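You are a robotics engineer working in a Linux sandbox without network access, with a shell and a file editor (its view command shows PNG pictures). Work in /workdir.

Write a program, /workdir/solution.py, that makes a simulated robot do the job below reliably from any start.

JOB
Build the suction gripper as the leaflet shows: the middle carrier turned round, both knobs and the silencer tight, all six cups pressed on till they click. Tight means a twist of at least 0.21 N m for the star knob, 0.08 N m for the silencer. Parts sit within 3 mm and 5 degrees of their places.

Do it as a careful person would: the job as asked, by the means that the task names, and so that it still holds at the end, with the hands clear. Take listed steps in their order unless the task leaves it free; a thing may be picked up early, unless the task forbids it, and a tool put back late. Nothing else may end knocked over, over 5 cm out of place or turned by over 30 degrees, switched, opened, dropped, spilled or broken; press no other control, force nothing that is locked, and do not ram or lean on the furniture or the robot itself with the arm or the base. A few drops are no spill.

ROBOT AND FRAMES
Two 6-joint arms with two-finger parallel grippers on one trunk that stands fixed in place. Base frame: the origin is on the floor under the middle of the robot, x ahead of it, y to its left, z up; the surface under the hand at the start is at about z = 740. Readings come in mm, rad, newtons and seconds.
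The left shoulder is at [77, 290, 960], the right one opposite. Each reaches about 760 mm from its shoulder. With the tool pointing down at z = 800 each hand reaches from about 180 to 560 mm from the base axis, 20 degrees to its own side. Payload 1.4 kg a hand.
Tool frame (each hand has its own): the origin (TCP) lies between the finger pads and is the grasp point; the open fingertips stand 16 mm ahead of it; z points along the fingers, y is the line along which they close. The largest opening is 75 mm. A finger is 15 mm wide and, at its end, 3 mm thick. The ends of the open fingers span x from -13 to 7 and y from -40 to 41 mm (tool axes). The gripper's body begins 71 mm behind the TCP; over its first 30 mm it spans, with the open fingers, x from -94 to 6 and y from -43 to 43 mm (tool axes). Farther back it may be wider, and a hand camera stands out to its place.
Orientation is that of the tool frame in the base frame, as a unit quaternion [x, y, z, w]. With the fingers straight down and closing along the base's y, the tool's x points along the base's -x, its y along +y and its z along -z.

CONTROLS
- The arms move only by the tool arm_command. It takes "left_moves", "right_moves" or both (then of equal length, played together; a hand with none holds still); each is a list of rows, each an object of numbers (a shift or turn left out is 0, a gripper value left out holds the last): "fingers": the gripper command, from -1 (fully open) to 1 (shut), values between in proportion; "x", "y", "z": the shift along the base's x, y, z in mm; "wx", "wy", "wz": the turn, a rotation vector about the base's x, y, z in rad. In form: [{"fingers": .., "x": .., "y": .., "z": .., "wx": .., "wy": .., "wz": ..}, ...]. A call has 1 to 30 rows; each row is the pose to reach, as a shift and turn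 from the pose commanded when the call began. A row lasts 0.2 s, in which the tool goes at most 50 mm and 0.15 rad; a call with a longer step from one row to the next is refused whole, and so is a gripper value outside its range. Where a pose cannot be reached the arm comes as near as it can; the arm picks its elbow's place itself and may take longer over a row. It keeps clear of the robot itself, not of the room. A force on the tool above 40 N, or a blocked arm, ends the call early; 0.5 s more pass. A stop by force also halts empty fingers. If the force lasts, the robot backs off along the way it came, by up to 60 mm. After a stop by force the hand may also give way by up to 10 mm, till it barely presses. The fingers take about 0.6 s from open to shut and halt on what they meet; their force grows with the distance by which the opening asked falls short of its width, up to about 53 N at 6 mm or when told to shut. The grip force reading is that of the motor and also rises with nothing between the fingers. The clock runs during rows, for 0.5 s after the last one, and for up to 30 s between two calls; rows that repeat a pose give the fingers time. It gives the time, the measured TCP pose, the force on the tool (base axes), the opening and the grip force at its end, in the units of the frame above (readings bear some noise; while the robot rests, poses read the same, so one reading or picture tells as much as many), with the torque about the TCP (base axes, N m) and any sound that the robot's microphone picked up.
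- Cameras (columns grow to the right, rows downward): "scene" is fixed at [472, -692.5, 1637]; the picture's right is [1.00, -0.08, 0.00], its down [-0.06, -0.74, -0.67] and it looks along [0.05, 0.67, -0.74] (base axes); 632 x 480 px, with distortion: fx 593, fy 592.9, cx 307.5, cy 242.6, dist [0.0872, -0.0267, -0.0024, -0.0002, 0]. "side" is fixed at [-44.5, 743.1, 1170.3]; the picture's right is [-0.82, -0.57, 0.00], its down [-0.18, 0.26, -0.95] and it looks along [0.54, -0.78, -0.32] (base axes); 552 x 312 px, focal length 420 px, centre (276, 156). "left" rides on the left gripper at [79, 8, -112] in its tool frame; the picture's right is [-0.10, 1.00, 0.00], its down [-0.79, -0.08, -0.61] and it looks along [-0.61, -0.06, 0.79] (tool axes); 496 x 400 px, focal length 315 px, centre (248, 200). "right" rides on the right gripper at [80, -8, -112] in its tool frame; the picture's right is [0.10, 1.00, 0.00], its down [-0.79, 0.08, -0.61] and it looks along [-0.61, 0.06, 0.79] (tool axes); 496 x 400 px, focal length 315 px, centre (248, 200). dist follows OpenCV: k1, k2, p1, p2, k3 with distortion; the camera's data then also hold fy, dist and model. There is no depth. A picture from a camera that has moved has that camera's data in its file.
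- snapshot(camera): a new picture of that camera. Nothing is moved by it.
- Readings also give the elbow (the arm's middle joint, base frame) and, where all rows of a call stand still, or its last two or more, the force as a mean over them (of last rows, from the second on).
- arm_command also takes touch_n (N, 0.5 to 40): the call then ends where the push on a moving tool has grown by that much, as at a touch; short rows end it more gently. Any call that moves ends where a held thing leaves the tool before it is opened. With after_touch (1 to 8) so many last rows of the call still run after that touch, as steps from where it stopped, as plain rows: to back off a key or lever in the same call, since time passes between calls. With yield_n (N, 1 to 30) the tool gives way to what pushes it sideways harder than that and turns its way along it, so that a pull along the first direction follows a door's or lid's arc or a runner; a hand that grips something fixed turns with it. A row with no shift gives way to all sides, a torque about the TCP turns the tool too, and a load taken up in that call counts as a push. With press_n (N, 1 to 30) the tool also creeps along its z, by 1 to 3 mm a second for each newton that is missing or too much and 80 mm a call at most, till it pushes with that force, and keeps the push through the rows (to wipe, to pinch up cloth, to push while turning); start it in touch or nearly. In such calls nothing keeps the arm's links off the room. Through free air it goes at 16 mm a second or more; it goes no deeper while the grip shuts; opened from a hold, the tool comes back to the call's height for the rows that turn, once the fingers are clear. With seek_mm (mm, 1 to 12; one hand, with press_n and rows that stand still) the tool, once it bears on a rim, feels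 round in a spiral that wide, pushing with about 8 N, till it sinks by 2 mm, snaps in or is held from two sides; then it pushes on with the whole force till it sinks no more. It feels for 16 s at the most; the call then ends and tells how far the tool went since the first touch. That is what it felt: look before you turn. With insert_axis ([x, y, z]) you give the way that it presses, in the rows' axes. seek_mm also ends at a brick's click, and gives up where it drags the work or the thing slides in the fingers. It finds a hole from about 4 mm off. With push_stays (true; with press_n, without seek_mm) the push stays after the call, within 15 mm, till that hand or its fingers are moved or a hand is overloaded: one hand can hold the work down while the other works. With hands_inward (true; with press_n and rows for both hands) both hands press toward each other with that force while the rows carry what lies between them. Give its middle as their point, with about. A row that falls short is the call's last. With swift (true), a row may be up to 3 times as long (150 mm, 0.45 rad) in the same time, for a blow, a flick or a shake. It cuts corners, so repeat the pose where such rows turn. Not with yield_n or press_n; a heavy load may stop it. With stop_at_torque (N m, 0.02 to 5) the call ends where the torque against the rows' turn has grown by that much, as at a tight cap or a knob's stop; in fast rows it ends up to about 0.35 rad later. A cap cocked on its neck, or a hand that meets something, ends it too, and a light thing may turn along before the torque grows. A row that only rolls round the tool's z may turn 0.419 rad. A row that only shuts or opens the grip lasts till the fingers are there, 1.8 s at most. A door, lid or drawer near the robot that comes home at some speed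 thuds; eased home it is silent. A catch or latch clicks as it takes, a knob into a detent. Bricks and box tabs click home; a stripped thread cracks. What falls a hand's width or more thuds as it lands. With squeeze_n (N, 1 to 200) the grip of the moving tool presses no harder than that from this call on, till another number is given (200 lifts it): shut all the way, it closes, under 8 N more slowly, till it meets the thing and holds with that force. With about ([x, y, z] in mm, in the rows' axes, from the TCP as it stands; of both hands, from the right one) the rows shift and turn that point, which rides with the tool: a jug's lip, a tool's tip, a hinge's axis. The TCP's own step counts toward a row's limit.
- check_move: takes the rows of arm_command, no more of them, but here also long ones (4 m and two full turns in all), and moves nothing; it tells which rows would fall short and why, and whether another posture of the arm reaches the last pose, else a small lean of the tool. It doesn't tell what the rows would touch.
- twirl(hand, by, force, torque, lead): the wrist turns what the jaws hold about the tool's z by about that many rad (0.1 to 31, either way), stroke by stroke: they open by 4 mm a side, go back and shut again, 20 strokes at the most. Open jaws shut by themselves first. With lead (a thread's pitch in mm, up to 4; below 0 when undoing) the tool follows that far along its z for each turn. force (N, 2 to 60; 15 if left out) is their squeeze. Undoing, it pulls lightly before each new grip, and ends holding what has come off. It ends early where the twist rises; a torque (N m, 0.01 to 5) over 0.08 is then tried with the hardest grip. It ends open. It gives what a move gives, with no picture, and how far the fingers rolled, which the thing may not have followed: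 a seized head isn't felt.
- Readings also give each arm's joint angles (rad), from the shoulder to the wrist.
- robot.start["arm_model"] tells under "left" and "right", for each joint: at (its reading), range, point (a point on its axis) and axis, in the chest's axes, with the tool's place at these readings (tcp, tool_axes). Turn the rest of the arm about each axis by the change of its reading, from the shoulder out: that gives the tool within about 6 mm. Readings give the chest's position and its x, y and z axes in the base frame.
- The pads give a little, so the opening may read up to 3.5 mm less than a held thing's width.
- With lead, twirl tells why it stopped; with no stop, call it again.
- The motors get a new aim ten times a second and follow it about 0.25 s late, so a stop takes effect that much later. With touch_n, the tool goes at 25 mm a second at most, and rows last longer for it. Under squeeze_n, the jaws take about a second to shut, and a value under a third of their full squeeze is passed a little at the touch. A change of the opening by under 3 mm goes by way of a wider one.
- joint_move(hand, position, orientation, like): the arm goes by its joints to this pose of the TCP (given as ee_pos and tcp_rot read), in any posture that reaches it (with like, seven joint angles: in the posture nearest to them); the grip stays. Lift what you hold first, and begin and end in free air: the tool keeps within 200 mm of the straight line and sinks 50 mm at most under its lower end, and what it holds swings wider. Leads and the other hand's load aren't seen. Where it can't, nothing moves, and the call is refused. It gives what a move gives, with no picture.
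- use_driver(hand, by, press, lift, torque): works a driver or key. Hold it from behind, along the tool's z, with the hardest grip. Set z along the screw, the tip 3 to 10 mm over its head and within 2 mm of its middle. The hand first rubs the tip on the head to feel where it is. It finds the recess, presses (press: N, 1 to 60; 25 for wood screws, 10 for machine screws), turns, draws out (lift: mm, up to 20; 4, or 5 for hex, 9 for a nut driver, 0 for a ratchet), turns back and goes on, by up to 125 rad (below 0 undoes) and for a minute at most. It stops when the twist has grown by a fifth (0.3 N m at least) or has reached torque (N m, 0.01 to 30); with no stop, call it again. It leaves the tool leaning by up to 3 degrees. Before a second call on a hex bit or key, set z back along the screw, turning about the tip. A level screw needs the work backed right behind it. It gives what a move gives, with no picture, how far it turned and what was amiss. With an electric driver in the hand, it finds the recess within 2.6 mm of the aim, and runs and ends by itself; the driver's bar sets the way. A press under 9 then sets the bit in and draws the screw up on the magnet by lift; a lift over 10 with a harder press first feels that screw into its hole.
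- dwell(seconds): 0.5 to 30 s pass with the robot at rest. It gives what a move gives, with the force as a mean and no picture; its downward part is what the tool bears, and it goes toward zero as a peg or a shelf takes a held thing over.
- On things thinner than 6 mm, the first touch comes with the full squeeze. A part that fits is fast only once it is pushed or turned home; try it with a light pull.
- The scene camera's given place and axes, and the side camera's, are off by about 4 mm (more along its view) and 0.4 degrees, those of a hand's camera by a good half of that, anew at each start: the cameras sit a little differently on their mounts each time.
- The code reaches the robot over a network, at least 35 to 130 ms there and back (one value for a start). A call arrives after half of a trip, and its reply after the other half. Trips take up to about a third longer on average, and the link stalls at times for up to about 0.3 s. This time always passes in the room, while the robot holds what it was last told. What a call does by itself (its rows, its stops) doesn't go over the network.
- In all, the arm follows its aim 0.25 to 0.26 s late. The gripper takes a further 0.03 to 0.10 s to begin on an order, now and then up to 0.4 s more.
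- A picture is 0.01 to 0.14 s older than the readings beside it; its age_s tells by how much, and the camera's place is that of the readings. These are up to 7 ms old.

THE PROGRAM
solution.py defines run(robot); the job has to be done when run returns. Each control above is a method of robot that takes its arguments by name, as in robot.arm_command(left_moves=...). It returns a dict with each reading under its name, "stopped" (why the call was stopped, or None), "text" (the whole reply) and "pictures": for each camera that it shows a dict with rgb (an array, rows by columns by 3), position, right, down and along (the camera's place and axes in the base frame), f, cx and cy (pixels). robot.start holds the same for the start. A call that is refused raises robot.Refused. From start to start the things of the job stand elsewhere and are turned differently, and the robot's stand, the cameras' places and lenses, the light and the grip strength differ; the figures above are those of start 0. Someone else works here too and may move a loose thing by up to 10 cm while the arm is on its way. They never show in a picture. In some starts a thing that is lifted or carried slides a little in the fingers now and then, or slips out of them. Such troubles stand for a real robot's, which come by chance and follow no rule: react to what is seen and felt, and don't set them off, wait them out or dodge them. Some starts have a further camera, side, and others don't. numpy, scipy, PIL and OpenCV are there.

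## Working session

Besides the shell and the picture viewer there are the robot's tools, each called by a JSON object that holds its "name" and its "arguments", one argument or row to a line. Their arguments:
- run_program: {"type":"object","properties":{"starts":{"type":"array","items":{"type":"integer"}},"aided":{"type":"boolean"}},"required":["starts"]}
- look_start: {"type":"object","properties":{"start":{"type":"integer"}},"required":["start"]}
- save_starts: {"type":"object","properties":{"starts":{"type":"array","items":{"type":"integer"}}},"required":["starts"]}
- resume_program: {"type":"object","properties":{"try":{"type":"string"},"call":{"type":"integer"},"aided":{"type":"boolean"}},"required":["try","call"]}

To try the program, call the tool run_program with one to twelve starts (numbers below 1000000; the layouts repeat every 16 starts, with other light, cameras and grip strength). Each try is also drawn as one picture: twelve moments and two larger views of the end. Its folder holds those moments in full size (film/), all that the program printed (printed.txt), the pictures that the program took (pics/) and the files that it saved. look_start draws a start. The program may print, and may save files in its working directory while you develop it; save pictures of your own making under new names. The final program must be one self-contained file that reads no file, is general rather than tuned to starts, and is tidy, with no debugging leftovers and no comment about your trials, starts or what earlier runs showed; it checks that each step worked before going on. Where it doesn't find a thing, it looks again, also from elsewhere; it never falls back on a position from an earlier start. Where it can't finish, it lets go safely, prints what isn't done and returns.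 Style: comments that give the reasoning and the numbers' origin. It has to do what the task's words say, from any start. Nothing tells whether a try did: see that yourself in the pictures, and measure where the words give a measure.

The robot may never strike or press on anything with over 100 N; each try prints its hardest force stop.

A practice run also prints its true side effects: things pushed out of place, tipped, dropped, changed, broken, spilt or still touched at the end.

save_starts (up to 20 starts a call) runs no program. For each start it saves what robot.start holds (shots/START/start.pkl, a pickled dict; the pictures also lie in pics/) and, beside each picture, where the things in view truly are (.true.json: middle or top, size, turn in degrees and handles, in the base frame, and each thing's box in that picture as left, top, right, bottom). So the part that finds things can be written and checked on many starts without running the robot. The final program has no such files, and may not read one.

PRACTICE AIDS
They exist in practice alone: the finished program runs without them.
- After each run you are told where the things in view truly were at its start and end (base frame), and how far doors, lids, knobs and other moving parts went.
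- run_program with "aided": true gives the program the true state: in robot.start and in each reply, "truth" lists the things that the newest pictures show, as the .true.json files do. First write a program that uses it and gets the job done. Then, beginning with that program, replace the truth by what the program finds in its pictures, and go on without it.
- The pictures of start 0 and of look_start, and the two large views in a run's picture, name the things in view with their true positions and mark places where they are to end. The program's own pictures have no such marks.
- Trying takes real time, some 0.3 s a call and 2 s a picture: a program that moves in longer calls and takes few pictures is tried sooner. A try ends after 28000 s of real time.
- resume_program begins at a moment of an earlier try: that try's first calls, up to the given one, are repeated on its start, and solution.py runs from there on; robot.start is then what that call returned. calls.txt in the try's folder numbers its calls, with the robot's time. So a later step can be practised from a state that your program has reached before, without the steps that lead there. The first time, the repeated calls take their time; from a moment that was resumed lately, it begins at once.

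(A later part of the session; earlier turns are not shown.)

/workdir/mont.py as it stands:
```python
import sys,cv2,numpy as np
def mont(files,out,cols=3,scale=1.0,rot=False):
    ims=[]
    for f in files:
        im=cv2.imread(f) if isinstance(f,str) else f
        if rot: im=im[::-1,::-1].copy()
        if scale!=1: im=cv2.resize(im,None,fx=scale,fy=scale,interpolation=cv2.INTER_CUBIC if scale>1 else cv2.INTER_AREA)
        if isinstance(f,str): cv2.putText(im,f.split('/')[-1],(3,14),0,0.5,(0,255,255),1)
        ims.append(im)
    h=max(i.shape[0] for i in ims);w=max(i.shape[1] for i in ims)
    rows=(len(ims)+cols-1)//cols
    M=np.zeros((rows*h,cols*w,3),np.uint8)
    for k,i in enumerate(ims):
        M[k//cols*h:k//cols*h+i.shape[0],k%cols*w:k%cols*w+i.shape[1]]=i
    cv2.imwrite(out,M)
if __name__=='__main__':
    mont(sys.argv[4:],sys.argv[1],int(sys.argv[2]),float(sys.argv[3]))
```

```bash
cd /workdir; cat src/m5_bench.py src/m6_plan.py
```

```text
# ---------------------------------------------------------------- the bench, and ways to take a thing from it

PADS = np.array([0, 0, 8.])     # the middle of the finger pads in the tool frame
HOVER = 70.                     # how far back from a grasp the hand first stops to look


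def backed(T, distance):
    return moved(T, -distance * T[:3, 2])


class Thing:
    def __init__(self, kind, pose):
        self.kind, self.shape, self.pose = kind, kind.shape, pose
        self.state = 'loose'    # or 'held', or 'mounted'


class Grasp:
    """The tool's pose in a part's frame: while the fingers close, and once the part has settled against the pads."""

    def __init__(self, kind, heading, lean, side=0., along=0.):
        self.heading, self.lean, self.along, self.plain = heading, lean, along, side == 0 and along == 0
        # Only a bar that is held 25 mm short of its middle shows its near hole to the camera.
        point = rot(2, heading) @ [along - 25 * (kind is BARS), 0, kind.grip]
        self.closing, self.holding = (frame(R, point - R @ PADS) for R in (hand(heading, lean, side), hand(heading, lean)))
        # A lean near 20 degrees sets the wedge-shaped fingers upright and keeps the camera high.
        self.cost = ((lean / DEG - 20) / 20) ** 2 + (side / DEG / 7) ** 2 + abs(along) / 8


def grasps(kind):
    headings = np.arange(0, 360, 20 if kind.round else 180) * DEG
    leans = np.arange(-20, 50, 5) * DEG
    sides = np.array([0, -10, 10] if kind.round else [0, -7, 7, -14, 14, -21, 21, -28, 28]) * DEG
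    alongs = {BARS: [0, -20, 25, -45, 50, 75, 95], CARRIERS: [0, -12, 12]}.get(kind, [0])
    return sorted((Grasp(kind, *way) for way in itertools.product(headings, leans, sides, alongs)), key=lambda g: g.cost)


class Bench:
    """What stands where, and how much room that leaves the hand."""

    def __init__(self):
        self.base, self.assembly, self.things = None, BASE, []

    def loose(self, kind=None):
        return [t for t in self.things if t.state == 'loose' and kind in (None, t.kind)]

    def add(self, slot):
        self.assembly = joined((self.assembly, np.eye(4)), (ANY_KNOB if slot.kind is KNOBS else slot.kind.shape, slot.pose))

    def solids(self, but=None):
        return [(self.assembly, self.base)] + [(t.shape, t.pose) for t in self.loose() if t is not but]

    def points(self, but=None):
        solids = self.solids(but) + [(BOARD_PIECE, t.pose) for t in self.loose() if t.pose[2, 3] > TABLE + 6]
        return np.vstack([apply(T, shape.skin()[0]) for shape, T in solids])

    @staticmethod
    def room(T, opening, points, most, load=None, hold=None):
        """The least distance, up to `most`, from the hand and its load to the points and, fingers apart, the mat."""
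        hull = gripper(opening)[1]
        most = min(most, apply(T, hull.corners[hull.corners[:, 2] < -20])[:, 2].min() - TABLE)
        near = apply(inv(T), points)
        most = hull.distance(near, most)
        return load.shape.distance(apply(inv(hold), near), most) if load else most

    def crowding(self, T, kind, points, upright=False):
        """The cost of a grasp pose's nearness to other things, on the way in too; infinite under 2 mm."""
        way_in = [moved(T, UP * d) if upright else backed(T, d) for d in (0, 15, 35, HOVER)]
        room = 12.
        for U in way_in:
            room = self.room(U, kind.width + 14, points, room)
            if room < 2:
                return np.inf
        return (12 - room) ** 2 / 12

    def way(self, arm, T):
        """Joint angles that take the arm to T: up, over and down, no higher than is needed for 20 mm of room."""
        points, here = self.points(), arm.pose()
        for level in (0, 860, 890, 920, 950, 980):
            rise, fall = (self.raised(arm, U, level) for U in (here, T))
            a, b = arm.joints(rise), arm.joints(fall)
            over = [a + s * (b - a) for s in eased(max(abs(b - a) / [.08, .08, .1, .13, .13, .14]))]
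            poses = [arm.pose(q) for q in np.linspace(a, b, 3 * len(over))]
            low = min(U[2, 3] for U in poses) < TABLE + 60
            if not low and all(self.room(U, arm.opening, points, 20, arm.load, arm.hold) >= 20 for U in poses):
                break
        return ((arm.line(rise, 30) if rise is not here else []) + over
                + (arm.line(T, 25, fall) if fall is not T else []))

    @staticmethod
    def raised(arm, T, level):
        """T lifted to the level, and drawn in toward the shoulder as far as the arm's reach demands."""
        if level < T[2, 3] + 5:
            return T
        inward = -rot(2, arm.outward(T[:3, 3]))[:, 0]
        lifted = (moved(T, UP * (level - T[2, 3]) + inward * d) for d in range(0, 200, 10))
        return next((U for U in lifted if arm.strain(U) < np.inf), T)


# ---------------------------------------------------------------- places in the assembly, and plans to fill them

class Slot:
    """A part's place in the base's frame. `rise`: how far above it the part first meets its pin, stud or stem."""

    def __init__(self, name, kind, pose, rise, twist=None):
        self.name, self.kind, self.pose, self.rise, self.twist = name, kind, pose, rise, twist
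        self.thing = None


def leaflet_slots():
    """The leaflet's steps in their order. The tall stems point to the ejector, but for the middle carrier's."""
    rows = [('right', -SLOT, 1), ('middle', 0, -1), ('left', SLOT, 1)]
    on_bar = CARRIER_TOP + BAR_TOP
    return (
        [Slot(name + ' carrier', CARRIERS, flat(0, y, 0, 0 if way > 0 else np.pi), PIN_TOP) for name, y, way in rows]
        + [Slot('clamp bar', BARS, flat(0, 0, CARRIER_TOP, np.pi / 2), STUD_TOP - CARRIER_TOP)]
        + [Slot(name + ' knob', KNOBS, flat(0, y, on_bar), STUD_TOP - on_bar, .21) for name, y in (('right', -STUD), ('left', STUD))]
        + [Slot('silencer', SILENCERS, flat(NIPPLE, 0, -1), NIPPLE_TOP + 1, .08)]
        + [Slot(name + ' large cup', LARGE_CUPS, flat(-way * STEM, y, 25.6), 7.4) for name, y, way in rows[::-1]]
        + [Slot(name + ' small cup', SMALL_CUPS, flat(way * STEM, y, 43.5), 7.2) for name, y, way in rows[::-1]])


def turned(T, point, angle):
    """T turned about the vertical through the point."""
    return flat(*point, angle) @ moved(T, -point)


def heading_of(T):
    return np.arctan2(-T[0, 1], T[1, 1])


def cheapest(offers, surcharge):
    """The best (cost, choice) of the offers. The surcharge is slow to work out, so it is asked only while it can matter."""
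    best = np.inf, None
    for cost, choice in sorted(offers, key=lambda offer: offer[0]):
        if cost >= best[0]:
            break
        cost += surcharge(*choice)
        if cost < best[0]:
            best = cost, choice
    return best


class Planner:
    """Chooses arm, grasp and, where no one grasp serves both ends, a free spot on the mat to change the grip."""
    DETOUR = 6.     # what putting a thing down and taking it again counts, in the units of the grasps' costs

    def __init__(self, bench, arms):
        self.bench, self.arms, self.grasps = bench, arms, {kind: grasps(kind) for kind in KINDS}

    @staticmethod
    def reaching(arm, T):
        """The cost of taking or leaving a part with the tool at T, as far as the arm's reach goes."""
        cost = arm.strain(T)
        return cost if cost == np.inf else cost + (arm.strain(backed(T, HOVER)) + arm.strain(moved(T, UP * 25))) / 2

    def sweep(self, arm, T, axis, kind, points):
        """How far the hand can turn about a screw's axis from T, clockwise (below 0) and back."""
        ends = []
        for step in (-5 * DEG, 5 * DEG):
            angle = 0.
            while abs(angle) < 89 * DEG:
                U = turned(T, axis, angle + step)
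                if arm.strain(U) > 3.5 or self.bench.room(U, kind.width + 14, points, 6) < 6:
                    break
                angle += step
            ends.append(angle)
        return ends

    def ending(self, arm, slot, hold, points):
        """The cost of fitting a part that is held so, and the part's best pose in the base's frame."""
        base, kind = self.bench.base, slot.kind
        axis = apply(base, slot.pose[:3, 3])
        if kind is BARS and (inv(hold) @ np.r_[PADS, 1])[0] * np.cos(heading_of(inv(hold))) > -12:
            return np.inf, None     # neither hole would show
        points = points[points[:, 2] > axis[2] + 1.5]       # the fingers stay above what the part sits on
        if kind.round:
            straight = arm.outward(axis) - heading_of(base @ slot.pose @ inv(hold))
            turns = [(straight + a * DEG, abs(a) / 20) for a in (0, -20, 20, -40, 40)]
        else:
            turns = [(a, 0) for a in np.arange(0, 6, kind.period)]
        offers = []
        for turn, cost in turns:
            goal = slot.pose @ flat(0, 0, 0, turn)
            T = base @ goal @ inv(hold)
            offers.append((cost + arm.strain(T) + arm.strain(moved(T, UP * (slot.rise + 12))), (goal, T)))
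        cost, choice = cheapest(offers, lambda goal, T: self.bench.crowding(T, kind, points, upright=True))
        if choice and slot.twist:
            stroke = np.ptp(self.sweep(arm, choice[1], axis, kind, points))
            cost += 5 / stroke if stroke > 25 * DEG else np.inf
        return cost, choice and choice[0]

    def plan(self, slot, things):
        """(arm, thing, grasp, spot) or None. A spot is where the thing has to be put down first."""
        kind, endings = slot.kind, {}
        points = {thing: self.bench.points(thing) for thing in things + [None]}

        def ending(arm, grasp):
            key = (arm, grasp.lean) if kind.round else (arm, grasp.lean, grasp.heading, grasp.along)
            if key not in endings:
                endings[key] = self.ending(arm, slot, inv(grasp.holding), points[None])[0]
            return endings[key]

        def crowding(arm, thing, grasp):
            return self.bench.crowding(thing.pose @ grasp.closing, kind, points[thing])

        offers = [(grasp.cost + self.reaching(arm, thing.pose @ grasp.closing), (arm, thing, grasp))
                  for arm, thing, grasp in itertools.product(self.arms, things, self.grasps[kind])]
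        offers = [offer for offer in offers if offer[0] < np.inf]
        direct = cheapest([(cost + ending(way[0], way[2]), way) for cost, way in offers], crowding)
        takings = [cheapest([offer for offer in offers if offer[1][0] is arm], crowding) for arm in self.arms]
        finals = sorted(((g.cost + ending(arm, g), (arm, g)) for g in self.grasps[kind] for arm in self.arms
                         if g.plain and not (kind.round and g.heading)), key=lambda offer: offer[0])[:6]
        note('plan', direct=direct[0], take=[t[0] for t in takings], final=finals[0][0])  #dev
        relay = None
        if direct[0] > min(cost for cost, _ in takings) + finals[0][0] + self.DETOUR:
            relay = self.relay(kind, [taking for taking in takings if taking[1]], finals, points)
        return relay or (direct[1] and direct[1] + (None,))

    def relay(self, kind, takings, finals, points):
        """The first leg of the cheapest way over a free spot, from which a final grasp can take the thing."""
        def lying(arm, grasp, x, y, yaw):
            return flat(x, y, TABLE, arm.outward(np.array([x, y, 0])) - grasp.heading if kind.round else yaw)

        def crowding(arm, thing, grasp, spot, retake):
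            return (20 * (30 - kind.shape.distance(apply(inv(spot), points[thing]), 30))
                    + sum(self.bench.crowding(T, kind, points[thing]) for T in (spot @ grasp.holding, retake)))

        offers = []
        yaws = [0] if kind.round else np.arange(0, kind.period - .01, 15 * DEG)
        for x, y, yaw in itertools.product(range(330, 500, 40), range(-360, 401, 40), yaws):
            for cost, (arm, thing, grasp) in takings:
                spot = lying(arm, grasp, x, y, yaw)
                cost += self.reaching(arm, spot @ grasp.holding) + norm(thing.pose[:2, 3] - (x, y)) / 200
                for more, (other, final) in finals if cost < np.inf else ():
                    for turn in (0, np.pi) if kind is BARS else (0,):
                        retake = lying(other, final, x, y, yaw + turn) @ final.holding
                        offers.append((cost + more + self.reaching(other, retake), (arm, thing, grasp, spot, retake)))
        choice = cheapest(offers, crowding)[1]
        return choice and choice[:4]
```

```bash
cd /workdir; cat src/m7_job.py src/z_dev.py build.py
```

```text
# ---------------------------------------------------------------- the job

class Job:
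    def __init__(self, robot):
        self.robot, self.bench, self.slots = robot, Bench(), leaflet_slots()
        self.arms = [Arm(robot, side) for side in ('left', 'right')]
        self.planner = Planner(self.bench, self.arms)

    # -------- getting about

    def park(self, arm):
        """Takes the arm to its own side, clear of the other arm's work and of the scene camera's view."""
        if not arm.parked:
            T = flat(250, 450 if arm.side == 'left' else -450, 980) @ frame(DOWN)
            if self.bench.base is not None:
                arm.follow(self.bench.way(arm, T))
            else:
                arm.read(self.robot.joint_move(hand=arm.side, position=T[:3, 3].tolist(), orientation=[0, 1, 0, 0]))
                arm.aim = arm.links.ik(T)
                note('synced', lag=(arm.aim - arm.q) * 1e3)  #dev
            arm.parked = True

    def travel(self, arm, T, opening=None):
        for other in self.arms:
            if other is not arm:
                self.park(other)
        arm.follow(self.bench.way(arm, T), rest=2, opening=opening)

    # -------- seeing

    def scene(self):
        for arm in self.arms:
            self.park(arm)
        return View(self.robot.snapshot(camera='scene')['pictures']['scene'])

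    def find_base(self):
        """The base is bolted on within both arms' reach, about square to the robot; all else is measured from it."""
        view = self.scene()
        guesses = [flat(500, 0, PLATE, yaw * DEG) for yaw in range(-12, 13, 4)]
        fit = view.search(BASE, guesses, 130., trust((80, 80, .01), (.01, .01, 10)))
        note('base', view, [(BASE, fit)])  #dev
        if fit.share < .45:
            raise Setback('the base was not found')
        self.bench.base = fit.pose
        return view

    def calibrate(self, arm):
        """Looks at the base from several postures, the first from high up, as the readings may be 30 mm off."""
        arm.find_mount()
        middle = self.bench.base[:3, 3]
        for k, (back, lean, roll, distance) in enumerate([(30, 25, 0, 140), (0, 30, 70, 110), (0, 30, -70, 110),
                                                          (0, 45, 0, 110), (110, 0, 0, 120)]):
            heading = arm.outward(middle)
            T = frame(hand(heading, lean * DEG) @ rot(2, roll * DEG), middle - back * rot(2, heading)[:, 0])
            self.travel(arm, backed(T, distance))
            view, first = arm.look(), not arm.sightings
            guesses = [nudge(self.bench.base, np.r_[0, 0, dz, 0, 0, a * DEG])
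                       for dz in ((-20, 0, 20) if first else (0,)) for a in ((-4, 0, 4) if k < 3 else (0,))]
            fit = view.search(BASE, guesses, 70. if first else 25., trust(20, 4), slack=5 if first else 3, prior=self.bench.base)
            note('calibrate', view, [(BASE, fit)], gap=gap(fit.pose, self.bench.base))  #dev
            if fit.share > .5:
                arm.learn(fit, self.bench.base)
        if len(arm.sightings) < 3:
            raise Setback('the %s camera does not make out the base' % arm.side)

    def survey(self, view, z_error):
        """Notes where the picture shows loose parts. A part in a new place stands in for one that it does not show."""
        for kind in KINDS:
            mine = [t for t in self.bench.things if t.kind is kind]
            unseen = [t for t in mine if t.state == 'loose']
            others = [(self.bench.assembly, self.bench.base)]
            fits, strangers = detect(view, kind, others, z_error), []
            note('survey ' + kind.name, view, [(kind.shape, f) for f in fits])  #dev
            for fit in fits:
                same = [t for t in unseen if norm(t.pose[:3, 3] - fit.pose[:3, 3]) < 15]
                if same:
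                    same[0].pose = fit.pose
                    unseen.remove(same[0])
                else:
                    strangers.append(fit)
            for fit in strangers:
                if len(mine) < kind.count:
                    mine.append(Thing(kind, fit.pose))
                    self.bench.things.append(mine[-1])
                elif unseen:
                    thing = min(unseen, key=lambda t: norm(t.pose[:3, 3] - fit.pose[:3, 3]))
                    thing.pose = fit.pose
                    unseen.remove(thing)

    def complete(self, kind):
        return sum(t.kind is kind for t in self.bench.things) == kind.count

    def search_bench(self):
        """The scene camera first; the hand cameras look behind the base if that leaves something unseen."""
        self.survey(self.scene(), .01)
        for arm, (x, y) in itertools.product(self.arms, [(440, 190), (540, 190), (440, 330)]):
            kinds = KINDS[:2] if arm.side == 'left' else KINDS[2:]
            if not all(self.complete(kind) for kind in kinds):
                at = np.array([x, y if arm.side == 'left' else -y, TABLE])
                self.travel(arm, backed(frame(hand(arm.outward(at), 15 * DEG), at), 190), 75)
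                self.survey(arm.look(), 1.5)

    def sight(self, arm, thing):
        """Looks at a loose thing from close by and mends its pose."""
        view, others = arm.look(), self.bench.solids(thing)
        turns = [0] if not thing.kind.period else [-20, 0, 20] if thing.kind.round else [-8, -4, 0, 4, 8]
        guesses = [thing.pose @ flat(0, 0, 0, a * DEG) for a in turns]
        fit = view.search(thing.shape, guesses, 12., trust((8, 8, 1.5), (.4, .4, 15)), others, slack=2)
        judged(view, thing.shape, fit, others)
        note('sight', view, [(thing.shape, fit)], gap=gap(fit.pose, thing.pose))  #dev
        if fit.score < .3:
            raise Setback('the %s is not where it was' % thing.kind.name)
        thing.pose = fit.pose

    def in_hand(self, arm, view):
        """Mends the pose of the load in the fingers. It can only have slid along the pads and turned between them."""
        kind, tool = arm.load.kind, arm.pose()
        T = tool @ arm.hold
        across = tool[:3, 1]
        axes = np.c_[np.cross(across, T[:3, 2]), across, T[:3, 2]]
        pads = frame(tool[:3, :3], apply(tool, PADS))
        spins = [-20, 0, 20] if kind is KNOBS else [0]
        guesses = [pads @ frame(rot(1, a * DEG)) @ inv(pads) @ T @ flat(0, 0, 0, b * DEG) for a in (0, -5, 5) for b in spins]
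        fit = view.search(kind.shape, guesses, 6., trust((3, .4, 3), (1.5, 2, 20 if kind is KNOBS else 1), axes), slack=1, prior=T)
        judged(view, kind.shape, fit, ())
        note('in hand', view, [(kind.shape, fit)], gap=gap(inv(tool) @ fit.pose, arm.hold))  #dev
        if fit.score < .25:
            raise Setback('the %s is not seen in the fingers' % kind.name)
        arm.hold = inv(tool) @ fit.pose

    def sight_base(self, arm, view):
        """The base's pose as this arm sees it now: what the calibration leaves over is in it."""
        others = [(arm.load.shape, arm.pose() @ arm.hold)] if arm.load else []
        fit = view.search(self.bench.assembly, [self.bench.base], 6., trust(3, .5), others, slack=1)
        note('base', view, [(self.bench.assembly, fit)], gap=gap(fit.pose, self.bench.base))  #dev
        if fit.share < .35:
            raise Setback('the base is not seen well')
        return fit.pose

    # -------- taking and leaving

    def pick(self, arm, thing, grasp):
        kind = thing.kind
        T = thing.pose @ grasp.closing
        self.travel(arm, backed(T, HOVER), kind.width + 14)
        for distance in (22, 0):
            before = thing.pose
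            self.sight(arm, thing)
            T = moved(T, thing.pose[:3, 3] - before[:3, 3]) if kind.round else thing.pose @ grasp.closing
            if arm.strain(T) == np.inf or self.bench.crowding(T, kind, self.bench.points(thing)) == np.inf:
                raise Setback('the %s needs another grasp' % kind.name)
            arm.go(backed(T, distance))
        settled = T @ inv(grasp.closing) @ grasp.holding
        hold = inv(moved(settled, arm.pose()[:3, 3] - T[:3, 3])) @ thing.pose
        hold[1, 3] = 0
        arm.fingers(0)
        note('grip', width=arm.opening, force=arm.reply[arm.side + '_finger_force'], miss=gap(arm.pose(), T))  #dev
        if not kind.width - 7 < arm.opening < kind.width + 3:
            raise Setback('the fingers have missed the %s' % kind.name)
        arm.load, arm.hold, thing.state = thing, hold, 'held'
        arm.go(moved(arm.pose(), UP * 25), step=6.)
        self.in_hand(arm, arm.look())

    def release(self, arm, state):
        """Opens the fingers and draws them up and off the load."""
        thing = arm.load
        arm.follow([arm.q], rest=0, free=False)     # takes the pressure off, so the hand does not dip as it opens
        thing.pose, thing.state, arm.load = arm.pose() @ arm.hold, state, None
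        arm.fingers(thing.kind.width + 14)
        arm.go(backed(arm.pose(), 45), step=8.)

    def put_down(self, arm, spot):
        def tool():
            return (flat(*spot[:3, 3], arm.outward(spot[:3, 3]) - heading_of(inv(arm.hold))) if arm.load.kind.round else spot) @ inv(arm.hold)

        self.travel(arm, moved(tool(), UP * 25))
        self.in_hand(arm, arm.look())
        arm.go(moved(tool(), -UP * 4), step=5., free=False)
        thing = arm.load
        note('down', miss=gap(arm.pose(), tool()))  #dev
        self.release(arm, 'loose')
        thing.pose = flat(*thing.pose[:2, 3], TABLE, yaw_of(thing.pose))

    def fetch(self, slot):
        """Gets a part for the slot into a hand that can fit it."""
        for _ in range(4):
            plan = self.planner.plan(slot, self.bench.loose(slot.kind))
            if not plan:
                raise Setback('no %s is within reach' % slot.kind.name)
            arm, thing, grasp, spot = plan
            note('plan', side=arm.side, at=thing.pose[:2, 3], lean=grasp.lean / DEG, tilt=np.arcsin(grasp.closing[2, 1]) / DEG, spot=spot is not None and spot[:2, 3])  #dev
            self.pick(arm, thing, grasp)
            if spot is None:
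                return arm
            self.put_down(arm, spot)
        raise Setback('the %s cannot be brought into a good grip' % slot.kind.name)

    # -------- fitting

    def line_up(self, arm, goal):
        """Looks at load and base together; gives the tool pose at which the load would sit at the goal."""
        view = arm.look()
        self.in_hand(arm, view)
        seat = self.sight_base(arm, view) @ goal
        if arm.load.kind.round:
            seat = seat @ flat(0, 0, 0, yaw_of(inv(seat) @ arm.pose() @ arm.hold))
        note('off', off=gap(arm.pose() @ arm.hold, seat))  #dev
        return seat @ inv(arm.hold)

    def set_on(self, arm, slot):
        cost, goal = self.planner.ending(arm, slot, arm.hold, self.bench.points())
        if cost == np.inf:
            raise Setback('the %s is held badly' % slot.kind.name)
        self.travel(arm, moved(self.bench.base @ goal @ inv(arm.hold), UP * (slot.rise + 22)))
        checkpoint(self, 'above ' + slot.name)  #dev
        T = self.line_up(arm, goal)
        for _ in range(8):
            q = arm.joints(moved(T, UP * slot.rise))
            arm.go(arm.pose(q - [0, .012, 0, 0, 0, 0]), step=4.)
            T = self.line_up(arm, goal)
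            touching, tip = moved(T, UP * slot.rise), arm.hold[:3, 3]
            arm.trim(touching, tip, not slot.kind.round)
            note('aimed', step=arm.arc_to(touching, tip) * 1e3)  #dev
            depth = arm.dip(touching, tip, 8.)
            note('dipped', depth=depth, miss=gap(arm.pose() @ arm.hold, touching @ arm.hold), force=arm.reply.get(arm.side + '_mean force'))  #dev
            if slot.kind.round:
                self.line_up(arm, goal)
                return T
            if depth > 3:
                arm.go(moved(T, -UP * 7), step=3., free=False, rest=2)
                note('lowered', miss=gap(arm.pose(), T), force=arm.reply.get(arm.side + '_mean force'))  #dev
                T = self.line_up(arm, goal)
                if gap(arm.pose(), T)[2] < 2:
                    return T
            arm.go(moved(T, UP * (slot.rise + 12)), step=5.)
        raise Setback('the %s does not go on' % slot.name)

    def mount(self, slot):
        arm = self.fetch(slot)
        self.set_on(arm, slot)
        slot.thing = arm.load
        self.release(arm, 'mounted')
        self.bench.add(slot)

    def prepare(self):
        view = self.find_base()
        self.survey(view, .01)
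        for arm in self.arms[::-1]:
            self.calibrate(arm)
        if not all(self.complete(kind) for kind in KINDS):
            self.search_bench()


# ---------------------------------------------------------------- dev harness
import pickle, base64, time, traceback
np.set_printoptions(precision=1, suppress=True, linewidth=200)
LOG, CALLS, T0 = [], [0], time.time()
RESUME = None
def shape_name(s):
    return next((k for k, v in globals().items() if v is s), 'ASSEMBLY%d' % len(s.solids) if len(s.solids) > 20 else None)
def note(tag, view=None, items=(), quiet=False, **data):
    e = dict(tag=tag, call=CALLS[0], **data)
    if view is not None:
        e.update(pic=view.call, pose=view.pose, cover=[(shape_name(s) or LAST_OPENING[0], T) for s, T in view.cover],
                 items=[(shape_name(s), f.pose, f.share, f.hits, f.score) for s, f in items])
    LOG.append(e)
    if not quiet:
        def show(k, v):
            if isinstance(v, np.ndarray) and v.shape == (6,) and k in ('gap', 'miss', 'off'): return str(v * [1, 1, 1, 57.3, 57.3, 57.3])
            return '%.2f' % v if isinstance(v, float) else str(np.array(v) if isinstance(v, list) else v)
        LINES.append('%d %s %s %s' % (CALLS[0], tag, ' '.join('(%.2f %d %.2f)' % (f.share, f.hits, f.score) for _, f in items), ' '.join(k + '=' + show(k, v) for k, v in data.items())))
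LINES, LAST_OPENING = [], [75]
_init = View.__init__
def _view_init(self, picture, *a, **k):
    _init(self, picture, *a, **k); self.call = picture.get('call')
View.__init__ = _view_init
class Spy:
    def __init__(self, robot):
        self.robot, self.Refused, self.start = robot, robot.Refused, dict(robot.start)
        if RESUME: self.start.update(RESUME['start'])
        LOG.append(dict(tag='start', call=0, reply={k: v for k, v in self.start.items() if k != 'pictures'}))
    def __getattr__(self, name):
        def call(**kw):
            CALLS[0] += 1
            o = getattr(self.robot, name)(**kw)
            for c, p in o.get('pictures', {}).items():
                p['call'] = (CALLS[0], c)
            for s in ('left', 'right'):
                if s + '_moves' in kw: LAST_OPENING[0] = o[s + '_gripper_width']
            r = dict(o); r['pictures'] = {c: {k: (cv2.imencode('.png', v)[1] if k == 'rgb' else v) for k, v in p.items()} for c, p in o.get('pictures', {}).items()}
            LOG.append(dict(tag='call', call=CALLS[0], name=name, kw=kw, reply=r))
            extra = [l for l in o.get('text', '').split('\n') if l and not l.startswith(('left_', 'right_', 'chest', 'clock')) and 'allow a turn' not in l]
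            if name != 'snapshot' and name != 'check_move' and (extra or o.get('stopped')): LINES.append('%d   >> %s | %s' % (CALLS[0], o.get('stopped'), ' | '.join(extra)))
            return o
        return call
def checkpoint(job, tag):
    th = job.bench.things
    def plain(o, skip): return {k: v for k, v in vars(o).items() if k not in skip}
    state = dict(start={k: job.robot.start[k] for k in ('arm_model', 'chest position')}, base=job.bench.base, call=CALLS[0],
                 things=[(KINDS.index(t.kind), plain(t, ('kind', 'shape'))) for t in th],
                 slots=[th.index(s.thing) if s.thing else None for s in job.slots],
                 arms=[(plain(a, ('robot', 'links', 'load', 'reply')), th.index(a.load) if a.load else None) for a in job.arms])
    LOG.append(dict(tag='checkpoint', name=tag, call=CALLS[0], state=pickle.dumps(state)))
    LINES.append('%d == %s  (%.0f s)' % (CALLS[0], tag, time.time() - T0))
def restored(robot):
    job = Job(robot)
    job.bench.base = RESUME['base']; th = job.bench.things; CALLS[0] = RESUME['call']
    for k, d in RESUME['things']:
        th.append(Thing(KINDS[k], None)); vars(th[-1]).update(d)
    for s, i in zip(job.slots, RESUME['slots']): s.thing = None if i is None else th[i]
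    for s in job.slots:
        if s.thing: job.bench.add(s)
    for a, (d, i) in zip(job.arms, RESUME['arms']):
        d['aim'] = d['aim'] - d.pop('bias', 0); vars(a).update(d); a.load = None if i is None else th[i]
    return job
_run = globals().get('run')
def run(robot):
    if RESUME and 'left_ee_pos' not in robot.start: robot.start.update(RESUME['reply'])
    try: body(Spy(robot))
    except Exception: LINES.append(traceback.format_exc()); print(LINES[-1][-900:])
    finally:
        pickle.dump(LOG, open('log.pkl', 'wb')); open('lines.txt', 'w').write('\n'.join(LINES) + '\n')
        print('calls', CALLS[0], 'real %.0f s' % (time.time() - T0))
def body(robot): _run(robot)
def tru(arm, name, near=None):
    ts = [t for t in arm.reply.get('truth', []) if t['name'] == name]
    near = arm.pose()[:3, 3] if near is None else near
    t = min(ts, key=lambda t: norm(near - t['centre']), default=None)
    return t and '%s yaw %d tilt %d' % (t['centre'], t['yaw'], t['tilt'])
def feel(arm, tag, name):
    r, s = arm.reply, arm.side
    note(tag, t=r['clock'], p=arm.pose()[:3, 3], head=heading_of(arm.pose()) / DEG, lag=(arm.aim - arm.q) * 1e3, F=r[s + '_ft_force'], M=str(r[s + '_ft_torque']), w=arm.opening, true=tru(arm, name))
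"""build.py final | build.py dev [body.py [run checkpoint]]"""
import sys,os,pickle,base64
src=''.join(open('src/'+f).read() for f in sorted(os.listdir('src')) if f[0]=='m')
if sys.argv[1]=='final':
    src=''.join(l for l in src.splitlines(True) if not l.rstrip().endswith('#dev'))
else:
    src+=open('src/z_dev.py').read()
    if len(sys.argv)>2 and sys.argv[2]!='-': src+=open(sys.argv[2]).read()
    if len(sys.argv)>3:
        L=pickle.load(open(f'runs/{sys.argv[3]}/log.pkl','rb'))
        c=[e for e in L if e['tag']=='checkpoint' and (e['name']==sys.argv[4] or str(e['call'])==sys.argv[4])][-1]
        st=pickle.loads(c['state']);r=[e['reply'] for e in L if e['call']<=c['call'] and 'left_ee_pos' in e.get('reply',{})][-1]
        st['reply']={k:v for k,v in r.items() if k not in('pictures','truth','arm_model')}
        src+='RESUME=pickle.loads(base64.b64decode(%r))\n'%base64.b64encode(pickle.dumps(st))
        print('resume',sys.argv[3],'call',c['call'])
compile(src,'solution.py','exec');open('solution.py','w').write(src)
```

```bash
cd /workdir; cat b1.py b2.py; cat show.py z1.py e1.py; ls runs runs/008_start9 | head -60
```

```text
def body(robot):
    job=Job(robot);job.prepare();checkpoint(job,'prepared')
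    for slot in job.slots[:4]:
        job.mount(slot);checkpoint(job,'done '+slot.name)
    slot=job.slots[4];arm=job.fetch(slot);T=job.set_on(arm,slot);checkpoint(job,'on '+slot.name)
def body(robot):
    job=restored(robot);slot=job.slots[4];arm=job.arms[1];N='star knob'
    cost,goal=job.planner.ending(arm,slot,arm.hold,job.bench.points())
    T=job.line_up(arm,goal)
    q=arm.joints(moved(T,UP*(slot.rise+3)));arm.go(arm.pose(q-[0,.012,0,0,0,0]),step=4.)
    T=job.line_up(arm,goal);touching,tip=moved(T,UP*slot.rise),arm.hold[:3,3]
    arm.trim(touching,tip,False);feel(arm,'trimmed',N)
    arm.dip(touching,tip,5.);feel(arm,'dipped',N)
    for f,sh in((4,0),(8,0),(8,6),(8,12)):
        arm.bear(moved(touching,-UP*6),tip,f,sh);feel(arm,'bear %d %d'%(f,sh),N);note('q',dq=(arm.q-arm.joints(touching))*1e3,mean=arm.reply.get('right_mean force'))
    arm.relax();feel(arm,'relaxed',N)
    job.line_up(arm,goal);checkpoint(job,'on');TR=True
    axis=(arm.pose()@arm.hold)[:3,3];T=moved(arm.pose(),-UP*2)
    now=0.;lo,hi=-60*DEG,60*DEG
    for k in range(40):
        path=[arm.joints(turned(T,axis,a)) for a in np.linspace(now,lo,int((now-lo)/(.1))+1)[1:]]
        aims,end=arm.leading(path);aims=[a+4*arm.giving(q,tip) for a,q in zip(aims,path)]
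        done=arm.play(aims+aims[-1:],stop_at_torque=.25);arm.look();feel(arm,'turned',N)
        if not done: break
        arm.relax();arm.play([arm.aim],48)
        now=hi;arm.follow([arm.joints(turned(T,axis,a)) for a in lo+(hi-lo)*eased(12)]);feel(arm,'back',N)
        if k%4==0: job.sight_base(arm,arm.look())
        arm.play([arm.aim],0);checkpoint(job,'stroke %d'%k)
    job.line_up(arm,goal);checkpoint(job,'tight')
    arm.play([arm.aim]*3);feel(arm,'still',N)
    arm.play([arm.aim]*3,48);feel(arm,'open',N);job.sight_base(arm,arm.look())
    arm.go(moved(arm.pose(),UP*30));feel(arm,'up',N)
"""show.py run call call ... : overlays of the fits noted for those picture calls"""
from dv import *
_b=Bench()
for _s in leaflet_slots(): _b.add(_s);globals()['ASSEMBLY%d'%len(_b.assembly.solids)]=_b.assembly
for _o,_n in zip((26,35,44,47),[k for k in globals() if k.startswith('ASSEMBLY')]): globals()['OLD%d'%_o]=globals()[_n]
def load(run):
    L=pickle.load(open(f'/workdir/runs/{run}/log.pkl','rb'))
    if run[:3]<='008':
        for e in L:
            if 'items' in e: e['items']=[((i[0] or '').replace('ASSEMBLY','OLD'),)+i[1:] for i in e['items']]
    return L
def picture(L,call):
    e=[e for e in L if e['tag']=='call' and e['call']==call][0];c,p=list(e['reply']['pictures'].items())[0]
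    p=dict(p);p['rgb']=cv2.imdecode(p['rgb'],1);return p
def view_of(L,call):
    notes=[e for e in L if e.get('pic') and e['pic'][0]==call];p=picture(L,call)
    if not notes: return View(p),[]
    n=notes[0];cover=[(globals()[s] if isinstance(s,str) else gripper(s)[0],T) for s,T in n['cover']]
    return View(p,n['pose'],cover),[(globals()[i[0]],i[1]) for n in notes for i in n['items'] if i[0] in globals()]
if __name__=='__main__':
    raw='-r' in sys.argv;a=[x for x in sys.argv[1:] if x!='-r']
    L=load(a[0]);ims=[];s=2 if len(a)<4 else 1.3
    for c in map(int,a[1:]):
        v,items=view_of(L,c)
        im=draw(v,[] if raw else [(sh,T,[o for o in items if o[1] is not T]) for sh,T in items],s)
        if v.size[0]==496: im=im[::-1,::-1].copy() if False else im
        cv2.putText(im,str(c),(3,16),0,.6,(0,255,255),2);ims.append(im)
    mont(ims,'v/a.png',2 if len(ims) in(2,4) else min(3,len(ims)))
from show import *
# z1.py run call x0 y0 w h scale [gamma]
L=load(sys.argv[1]);c=int(sys.argv[2]);x0,y0,w,h,s=map(int,sys.argv[3:8]);g=float(sys.argv[8]) if len(sys.argv)>8 else 1
v,items=view_of(L,c)
raw=cv2.resize((255*(v.rgb[:,:,::-1]/255)**g).astype(np.uint8),None,fx=s,fy=s,interpolation=cv2.INTER_CUBIC)
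im=draw(v,[(sh,T,[o for o in items if o[1] is not T]) for sh,T in items],s,raw.copy())
cv2.imwrite('v/a.png',np.hstack([a[y0*s:(y0+h)*s,x0*s:(x0+w)*s] for a in (raw,im)]))
from show import *
NAME={'CARRIER':'cup carrier','BAR':'clamp bar','KNOB':'star knob','SILENCER':'silencer','LARGE_CUP':'large suction cup','SMALL_CUP':'small suction cup'}
B=flat(500,30,800);REFIT=os.environ.get('REFIT')
for run in sys.argv[1:]:
    L=load(run);calls={e['call']:e for e in L if e['tag']=='call'}
    print(run)
    for e in L:
        if e['tag']=='in hand':
            b=[x for x in L if x['tag']=='base' and x['call']==e['call']]
            if not b: continue
            name,T=e['items'][0][:2];v,items=view_of(L,e['call']);bs,Bf=b[0]['items'][0][:2]
            if REFIT:
                fb=v.search(globals()[bs],[Bf],6.,trust(3,.5),[(globals()[name],T)],slack=1);Bf=fb.pose
                across=v.pose[:3,0];axes=np.c_[np.cross(across,T[:3,2]),across,T[:3,2]]
                T=v.search(globals()[name],[T],6.,trust(3,1.5),slack=1).pose
            rel=B@inv(Bf)@T
            mid=apply(rel,globals()[name].middle)
            tr=[t for t in calls[e['call']]['reply'].get('truth',[]) if t['name']==NAME[name]]
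            if not tr: continue
            t=min(tr,key=lambda t:norm(mid-t['centre']))
            cam=(B@inv(Bf)@e['pose'])[:3,3];ray=(mid-cam)/norm(mid-cam);d=mid-t['centre']
            print(e['call'],name,'err',d,'along ray %.1f'%(d@ray),'perp %.1f'%norm(d-ray*(d@ray)),'tilt est %.1f true %d'%(np.degrees(np.arccos(rel[2,2])),t['tilt']),'%.2f'%fb.share if REFIT else '')
runs:
002_start0
003_start0
004_start0
004_start1
004_start2
005_start0
006_start0
006_start1
007_start0
007_start2
008_start0
008_start2
008_start9
009_start9
010_start9

runs/008_start9:
calls.txt
film
film.png
lines.txt
log.pkl
pics
printed.txt
solution.py
```

```bash
cd /workdir; export OMP_NUM_THREADS=1; grep -n "knob" runs/008_start9/lines.txt | head; tail -32 runs/008_start9/lines.txt | cut -c1-220; echo; head -30 runs/010_start9/lines.txt | cut -c1-260; cat dv.py
```

```text
8:3 survey star knob (0.88 43 0.63) (0.86 43 0.57) 
162:195 == above right knob  (363 s)
174:205 == on right knob  (379 s)
175 in hand (0.74 217 0.73) gap=[-0.1 -0.1  0.3  0.3  0.1 -0.2]
175 base (0.71 909 0.00) gap=[ 1.7 -3.5 -0.6 -0.2  0.2 -0. ]
175 off  off=[-3.6  2.2 43.2  0.7  0.1  0.1]
177 in hand (0.73 213 0.67) gap=[ 0.2  0.  -0.3 -0.1  0.1  0. ]
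177 base (0.68 898 0.00) gap=[ 2.7 -1.7 -0.4 -0.5  0.2  0.2]
177 off  off=[-0.7 -0.  25.4  0.5 -0.3 -0.1]
179 aimed  step=[ 0.   1.   0.  -0.2 -0.1  1.6]
180 dipped  depth=5.03 miss=[ 0.4 -0.1 -5.   0.5 -0.5 -0.4] force=None
181 lowered  miss=[ 0.7 -0.6 -1.   0.3 -0.3 -0.3] force=[ 3.5 -1.4  4.7]
182 in hand (0.67 189 0.64) gap=[ 7.4  0.1 -3.4  0.2  0.3 -0.1]
182 base (0.66 883 0.00) gap=[ 2.9 -1.8 -0.8 -0.5  0.3  0.4]
182 off  off=[ 0.4  7.9 -0.7  0.6 -0.1 -0.5]
185 == done clamp bar  (342 s)
185 plan  direct=1.69 take=[inf  0.] final=1.69
185 plan  side=right at=[ 586.3 -217. ] lean=20.00 tilt=0.00 spot=False
188 sight (0.65 138 0.44) gap=[ 2.   0.5 -4.1 -0.  -0.1 -3.6]
190 sight (0.64 156 0.42) gap=[ 0.5 -2.6 -0.2 -0.2 -0.2 -1.9]
192 grip  width=28.40 force=51.70 miss=[ 2.1  0.5 -1.3 -0.1 -0.7  0.1]
194 in hand (0.74 155 0.43) gap=[ 0.4  0.   0.2 -2.6 -2.  -7.3]
195 == above right knob  (363 s)
196 in hand (0.75 157 0.48) gap=[-0.3 -0.   0.3  0.2 -0.4 -0. ]
196 base (0.77 1516 0.00) gap=[-0.4  1.6 -1.3  0.2  0.2  0.6]
196 off  off=[-2.6 -3.2 34.6  0.  -0.1 -0. ]
198 in hand (0.76 159 0.51) gap=[-0.3  0.1  0.3 -0.2 -0.3  0.1]
198 base (0.74 1429 0.00) gap=[-0.9  1.8 -2.   0.2  0.3  0.7]
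198 off  off=[-1.1 -1.4 14.3  0.4 -0.2 -0. ]
203 aimed  step=[ 0.  -2.   0.   1.4  0.4  1.9]
204 dipped  depth=1.21 miss=[ 0.1 -0.1 -1.2  0.6 -0.6 -0.1] force=None
205 in hand (0.77 157 0.53) gap=[-0.1  0.1  0.1 -0.2 -0.  -0. ]
205 base (0.73 1412 0.00) gap=[-0.6  0.9 -2.4  0.   0.2  0.5]
205 off  off=[ 0.1  0.8 10.8  0.9 -0.4 -0. ]
205 == on right knob  (379 s)

196 in hand (0.74 160 0.45) gap=[ 1.3 -0.  -0.4  0.5  0.4  0.6]
196 base (0.77 1516 0.00) gap=[ 0.4  2.7 -2.3  0.3  0.1  0.3]
196 off  off=[-4.3 -3.9 35.8 -0.4  0.7  0. ]
198 in hand (0.74 162 0.44) gap=[-0.2  0.   0.2 -0.1 -0.2  0. ]
198 base (0.76 1476 0.00) gap=[-0.1  2.9 -3.2 -0.  -0.3  0.5]
198 off  off=[-2.  -1.3 18.2  0.3  0.   0. ]
201 trimmed  t=373.50 p=[500.  -56.1 863.9] head=28.69 lag=[ 3.  20.9  0.  12.   3.1  5. ] F=[0.1 0.5 1.8] M=[0.01, -0.01, -0.06] w=28.70 true=[498.0, -61.0, 858.0] yaw -1 tilt 2
202 dipped  t=375.50 p=[497.1 -57.5 858.1] head=28.65 lag=[ 2.3 27.5 -2.3  4.4  4.4  6. ] F=[-4.9 -2.   1.1] M=[0.03, -0.04, -0.01] w=28.70 true=[495.0, -62.0, 852.0] yaw -1 tilt 2
203 bear 4 0  t=378.20 p=[497.  -57.7 857.2] head=28.62 lag=[ 2.9 51.4 25.5  1.  -8.2 -0.1] F=[1.8 1.1 8.6] M=[0.04, 0.1, 0.03] w=28.70 true=[495.0, -62.0, 852.0] yaw -1 tilt 3
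203 q  dq=[-1.  -5.  16.4 -6.5  2.4 -0.1] mean=[2.5 0.4 8.5]
204 bear 8 0  t=380.80 p=[497.  -58.3 856.6] head=28.62 lag=[ 3.  76.9 35.3 27.2 -4.9 -0.8] F=[ 0.7  1.1 12.1] M=[0.0, 0.01, 0.02] w=28.70 true=[495.0, -62.0, 852.0] yaw -1 tilt 2
204 q  dq=[-2.1 -6.1 20.8 -9.8  2.7  0.9] mean=[ 1.6  1.  11.4]
205 bear 8 6  t=385.90 p=[497.4 -58.4 856.6] head=28.51 lag=[ 1.8 74.8 39.1 25.   3.7 -0.4] F=[-1.9 -1.   9.8] M=[0.01, -0.01, -0.06] w=28.70 true=[495.0, -62.0, 852.0] yaw -1 tilt 2
205 q  dq=[ 0.2 -4.  17.  -7.6 -6.2 -0.6] mean=None
206 bear 8 12  t=391.00 p=[497.7 -58.4 856.5] head=28.51 lag=[-0.1 73.4 41.3 24.3 12.5  0.8] F=[-3.9 -2.1 10.2] M=[0.04, -0.12, 0.0] w=28.70 true=[496.0, -62.0, 852.0] yaw -1 tilt 2
206 q  dq=[-0.1 -2.6 14.8 -6.9 -6.1 -0.3] mean=None
207 relaxed  t=392.00 p=[498.8 -57.5 858.9] head=28.52 lag=[-1.3  4.   1.5  2.4  2.4  0.4] F=[ 0.3  0.4 -1.1] M=[0.05, -0.17, -0.02] w=28.70 true=[496.0, -61.0, 852.0] yaw -1 tilt 2
208 in hand (0.74 161 0.48) gap=[-0.1  0.1  0.1 -0.2 -0.  -0. ]
208 base (0.76 1465 0.00) gap=[ 1.6  1.7 -2.4 -0.1 -0.4  0.2]
208 off  off=[-1.3  0.2 11.7 -0.1 -0.1 -0. ]
208 == on  (33 s)
210 turned  t=396.50 p=[501.1 -55.2 857.7] head=-31.56 lag=[ 0.5 32.4 23.5  8.9  7.3 -4.3] F=[-5.3 -3.3  2.9] M=[0.13, -0.07, 0.05] w=28.70 true=[499.0, -57.0, 852.0] yaw -61 tilt 2
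213 back  t=404.50 p=[500.8 -57.2 859.8] head=88.54 lag=[-2.5 13.6 -5.   5.   3.2  6.5] F=[-5.8 -2.  -0.5] M=[0.01, -0.07, -0.05] w=47.40 true=[440.0, -102.0, 756.0] yaw -146 tilt 154
214 base (0.75 900 0.00) gap=[ 0.7  0.8 -2.9 -0.1  0.   0.3]
215 == stroke 0  (45 s)
217 turned  t=411.90 p=[495.2 -58.1 854.3] head=-31.39 lag=[ 3.3 41.3 -5.1  8.1 -3.5 -8.4] F=[-2.5 -1.2  3.9] M=[0.05, 0.12, 0.03] w=0.00 true=[440.0, -102.0, 756.0] yaw -146 tilt 154
220 back  t=421.10 p=[500.3 -57.6 856.1] head=88.46 lag=[-2.9 14.  -5.4  8.1  4.6  7.5] F=[-9.5 -4.2 -0.8] M=[0.01, -0.06, -0.02] w=47.60 true=[440.0, -102.0, 756.0] yaw -146 tilt 154
221 == stroke 1  (53 s)
223 turned  t=428.10 p=[495.4 -58.9 854.8] head=-31.50 lag=[ 4.9 43.  -6.4  7.8 -3.7 -8.1] F=[-6.1 -4.3  2.4] M=[0.11, 0.0, 0.03] w=0.00 true=[440.0, -102.0, 756.0] yaw -146 tilt 154
226 back  t=436.00 p=[499.5 -58.3 856. ] head=88.43 lag=[ -3.3  18.1 -13.1  12.3   6.6   7.8] F=[-7.9 -3.6 -1.3] M=[0.05, -0.08, 0.02] w=48.00 true=[440.0, -102.0, 756.0] yaw -146 tilt 154
import pickle,json,glob,time,sys,os
for f in sorted(x[:-3] for x in os.listdir('/workdir/src') if x[0]=='m'): exec(open(f'/workdir/src/{f}.py').read())
from mont import mont
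np.set_printoptions(precision=1,suppress=True,linewidth=200)
def draw(view,items,s=2,im=None):
    im=cv2.resize(view.rgb[:,:,::-1],None,fx=s,fy=s,interpolation=cv2.INTER_CUBIC) if im is None else im
    for shape,T,others in items:
        X,D=view.outline(shape,T,others)
        if not len(X): continue
        uv,n=view.normals(T,X,D);off,mag=view.nearest_edges(uv,n,1.5)
        for p,o,m in zip(uv,off,mag):
            cv2.circle(im,tuple(np.round(((p+.5)*s-.5)*8).astype(int)),3,(0,255,255) if m>0 and abs(o)<.8 else (255,0,255),-1,cv2.LINE_AA,3)
    return im
def truth(st):
    th={}
    for f in glob.glob(f'/workdir/shots/{st}/pics/*true.json'):
        j=json.load(open(f))
        for t in (j if isinstance(j,list) else j['things']): th[t['name'],tuple(t['centre'])]=t
    return list(th.values())
def classes(v):
    im=np.zeros_like(v.rgb)+np.uint8([0,110,0])
    for c,k in dict(pale=(255,255,255),dark=(0,0,0),blue=(255,0,0),orange=(0,140,255),red=(0,0,255),brass=(0,255,255)).items(): im[v.mask(c)]=k
    return im
```

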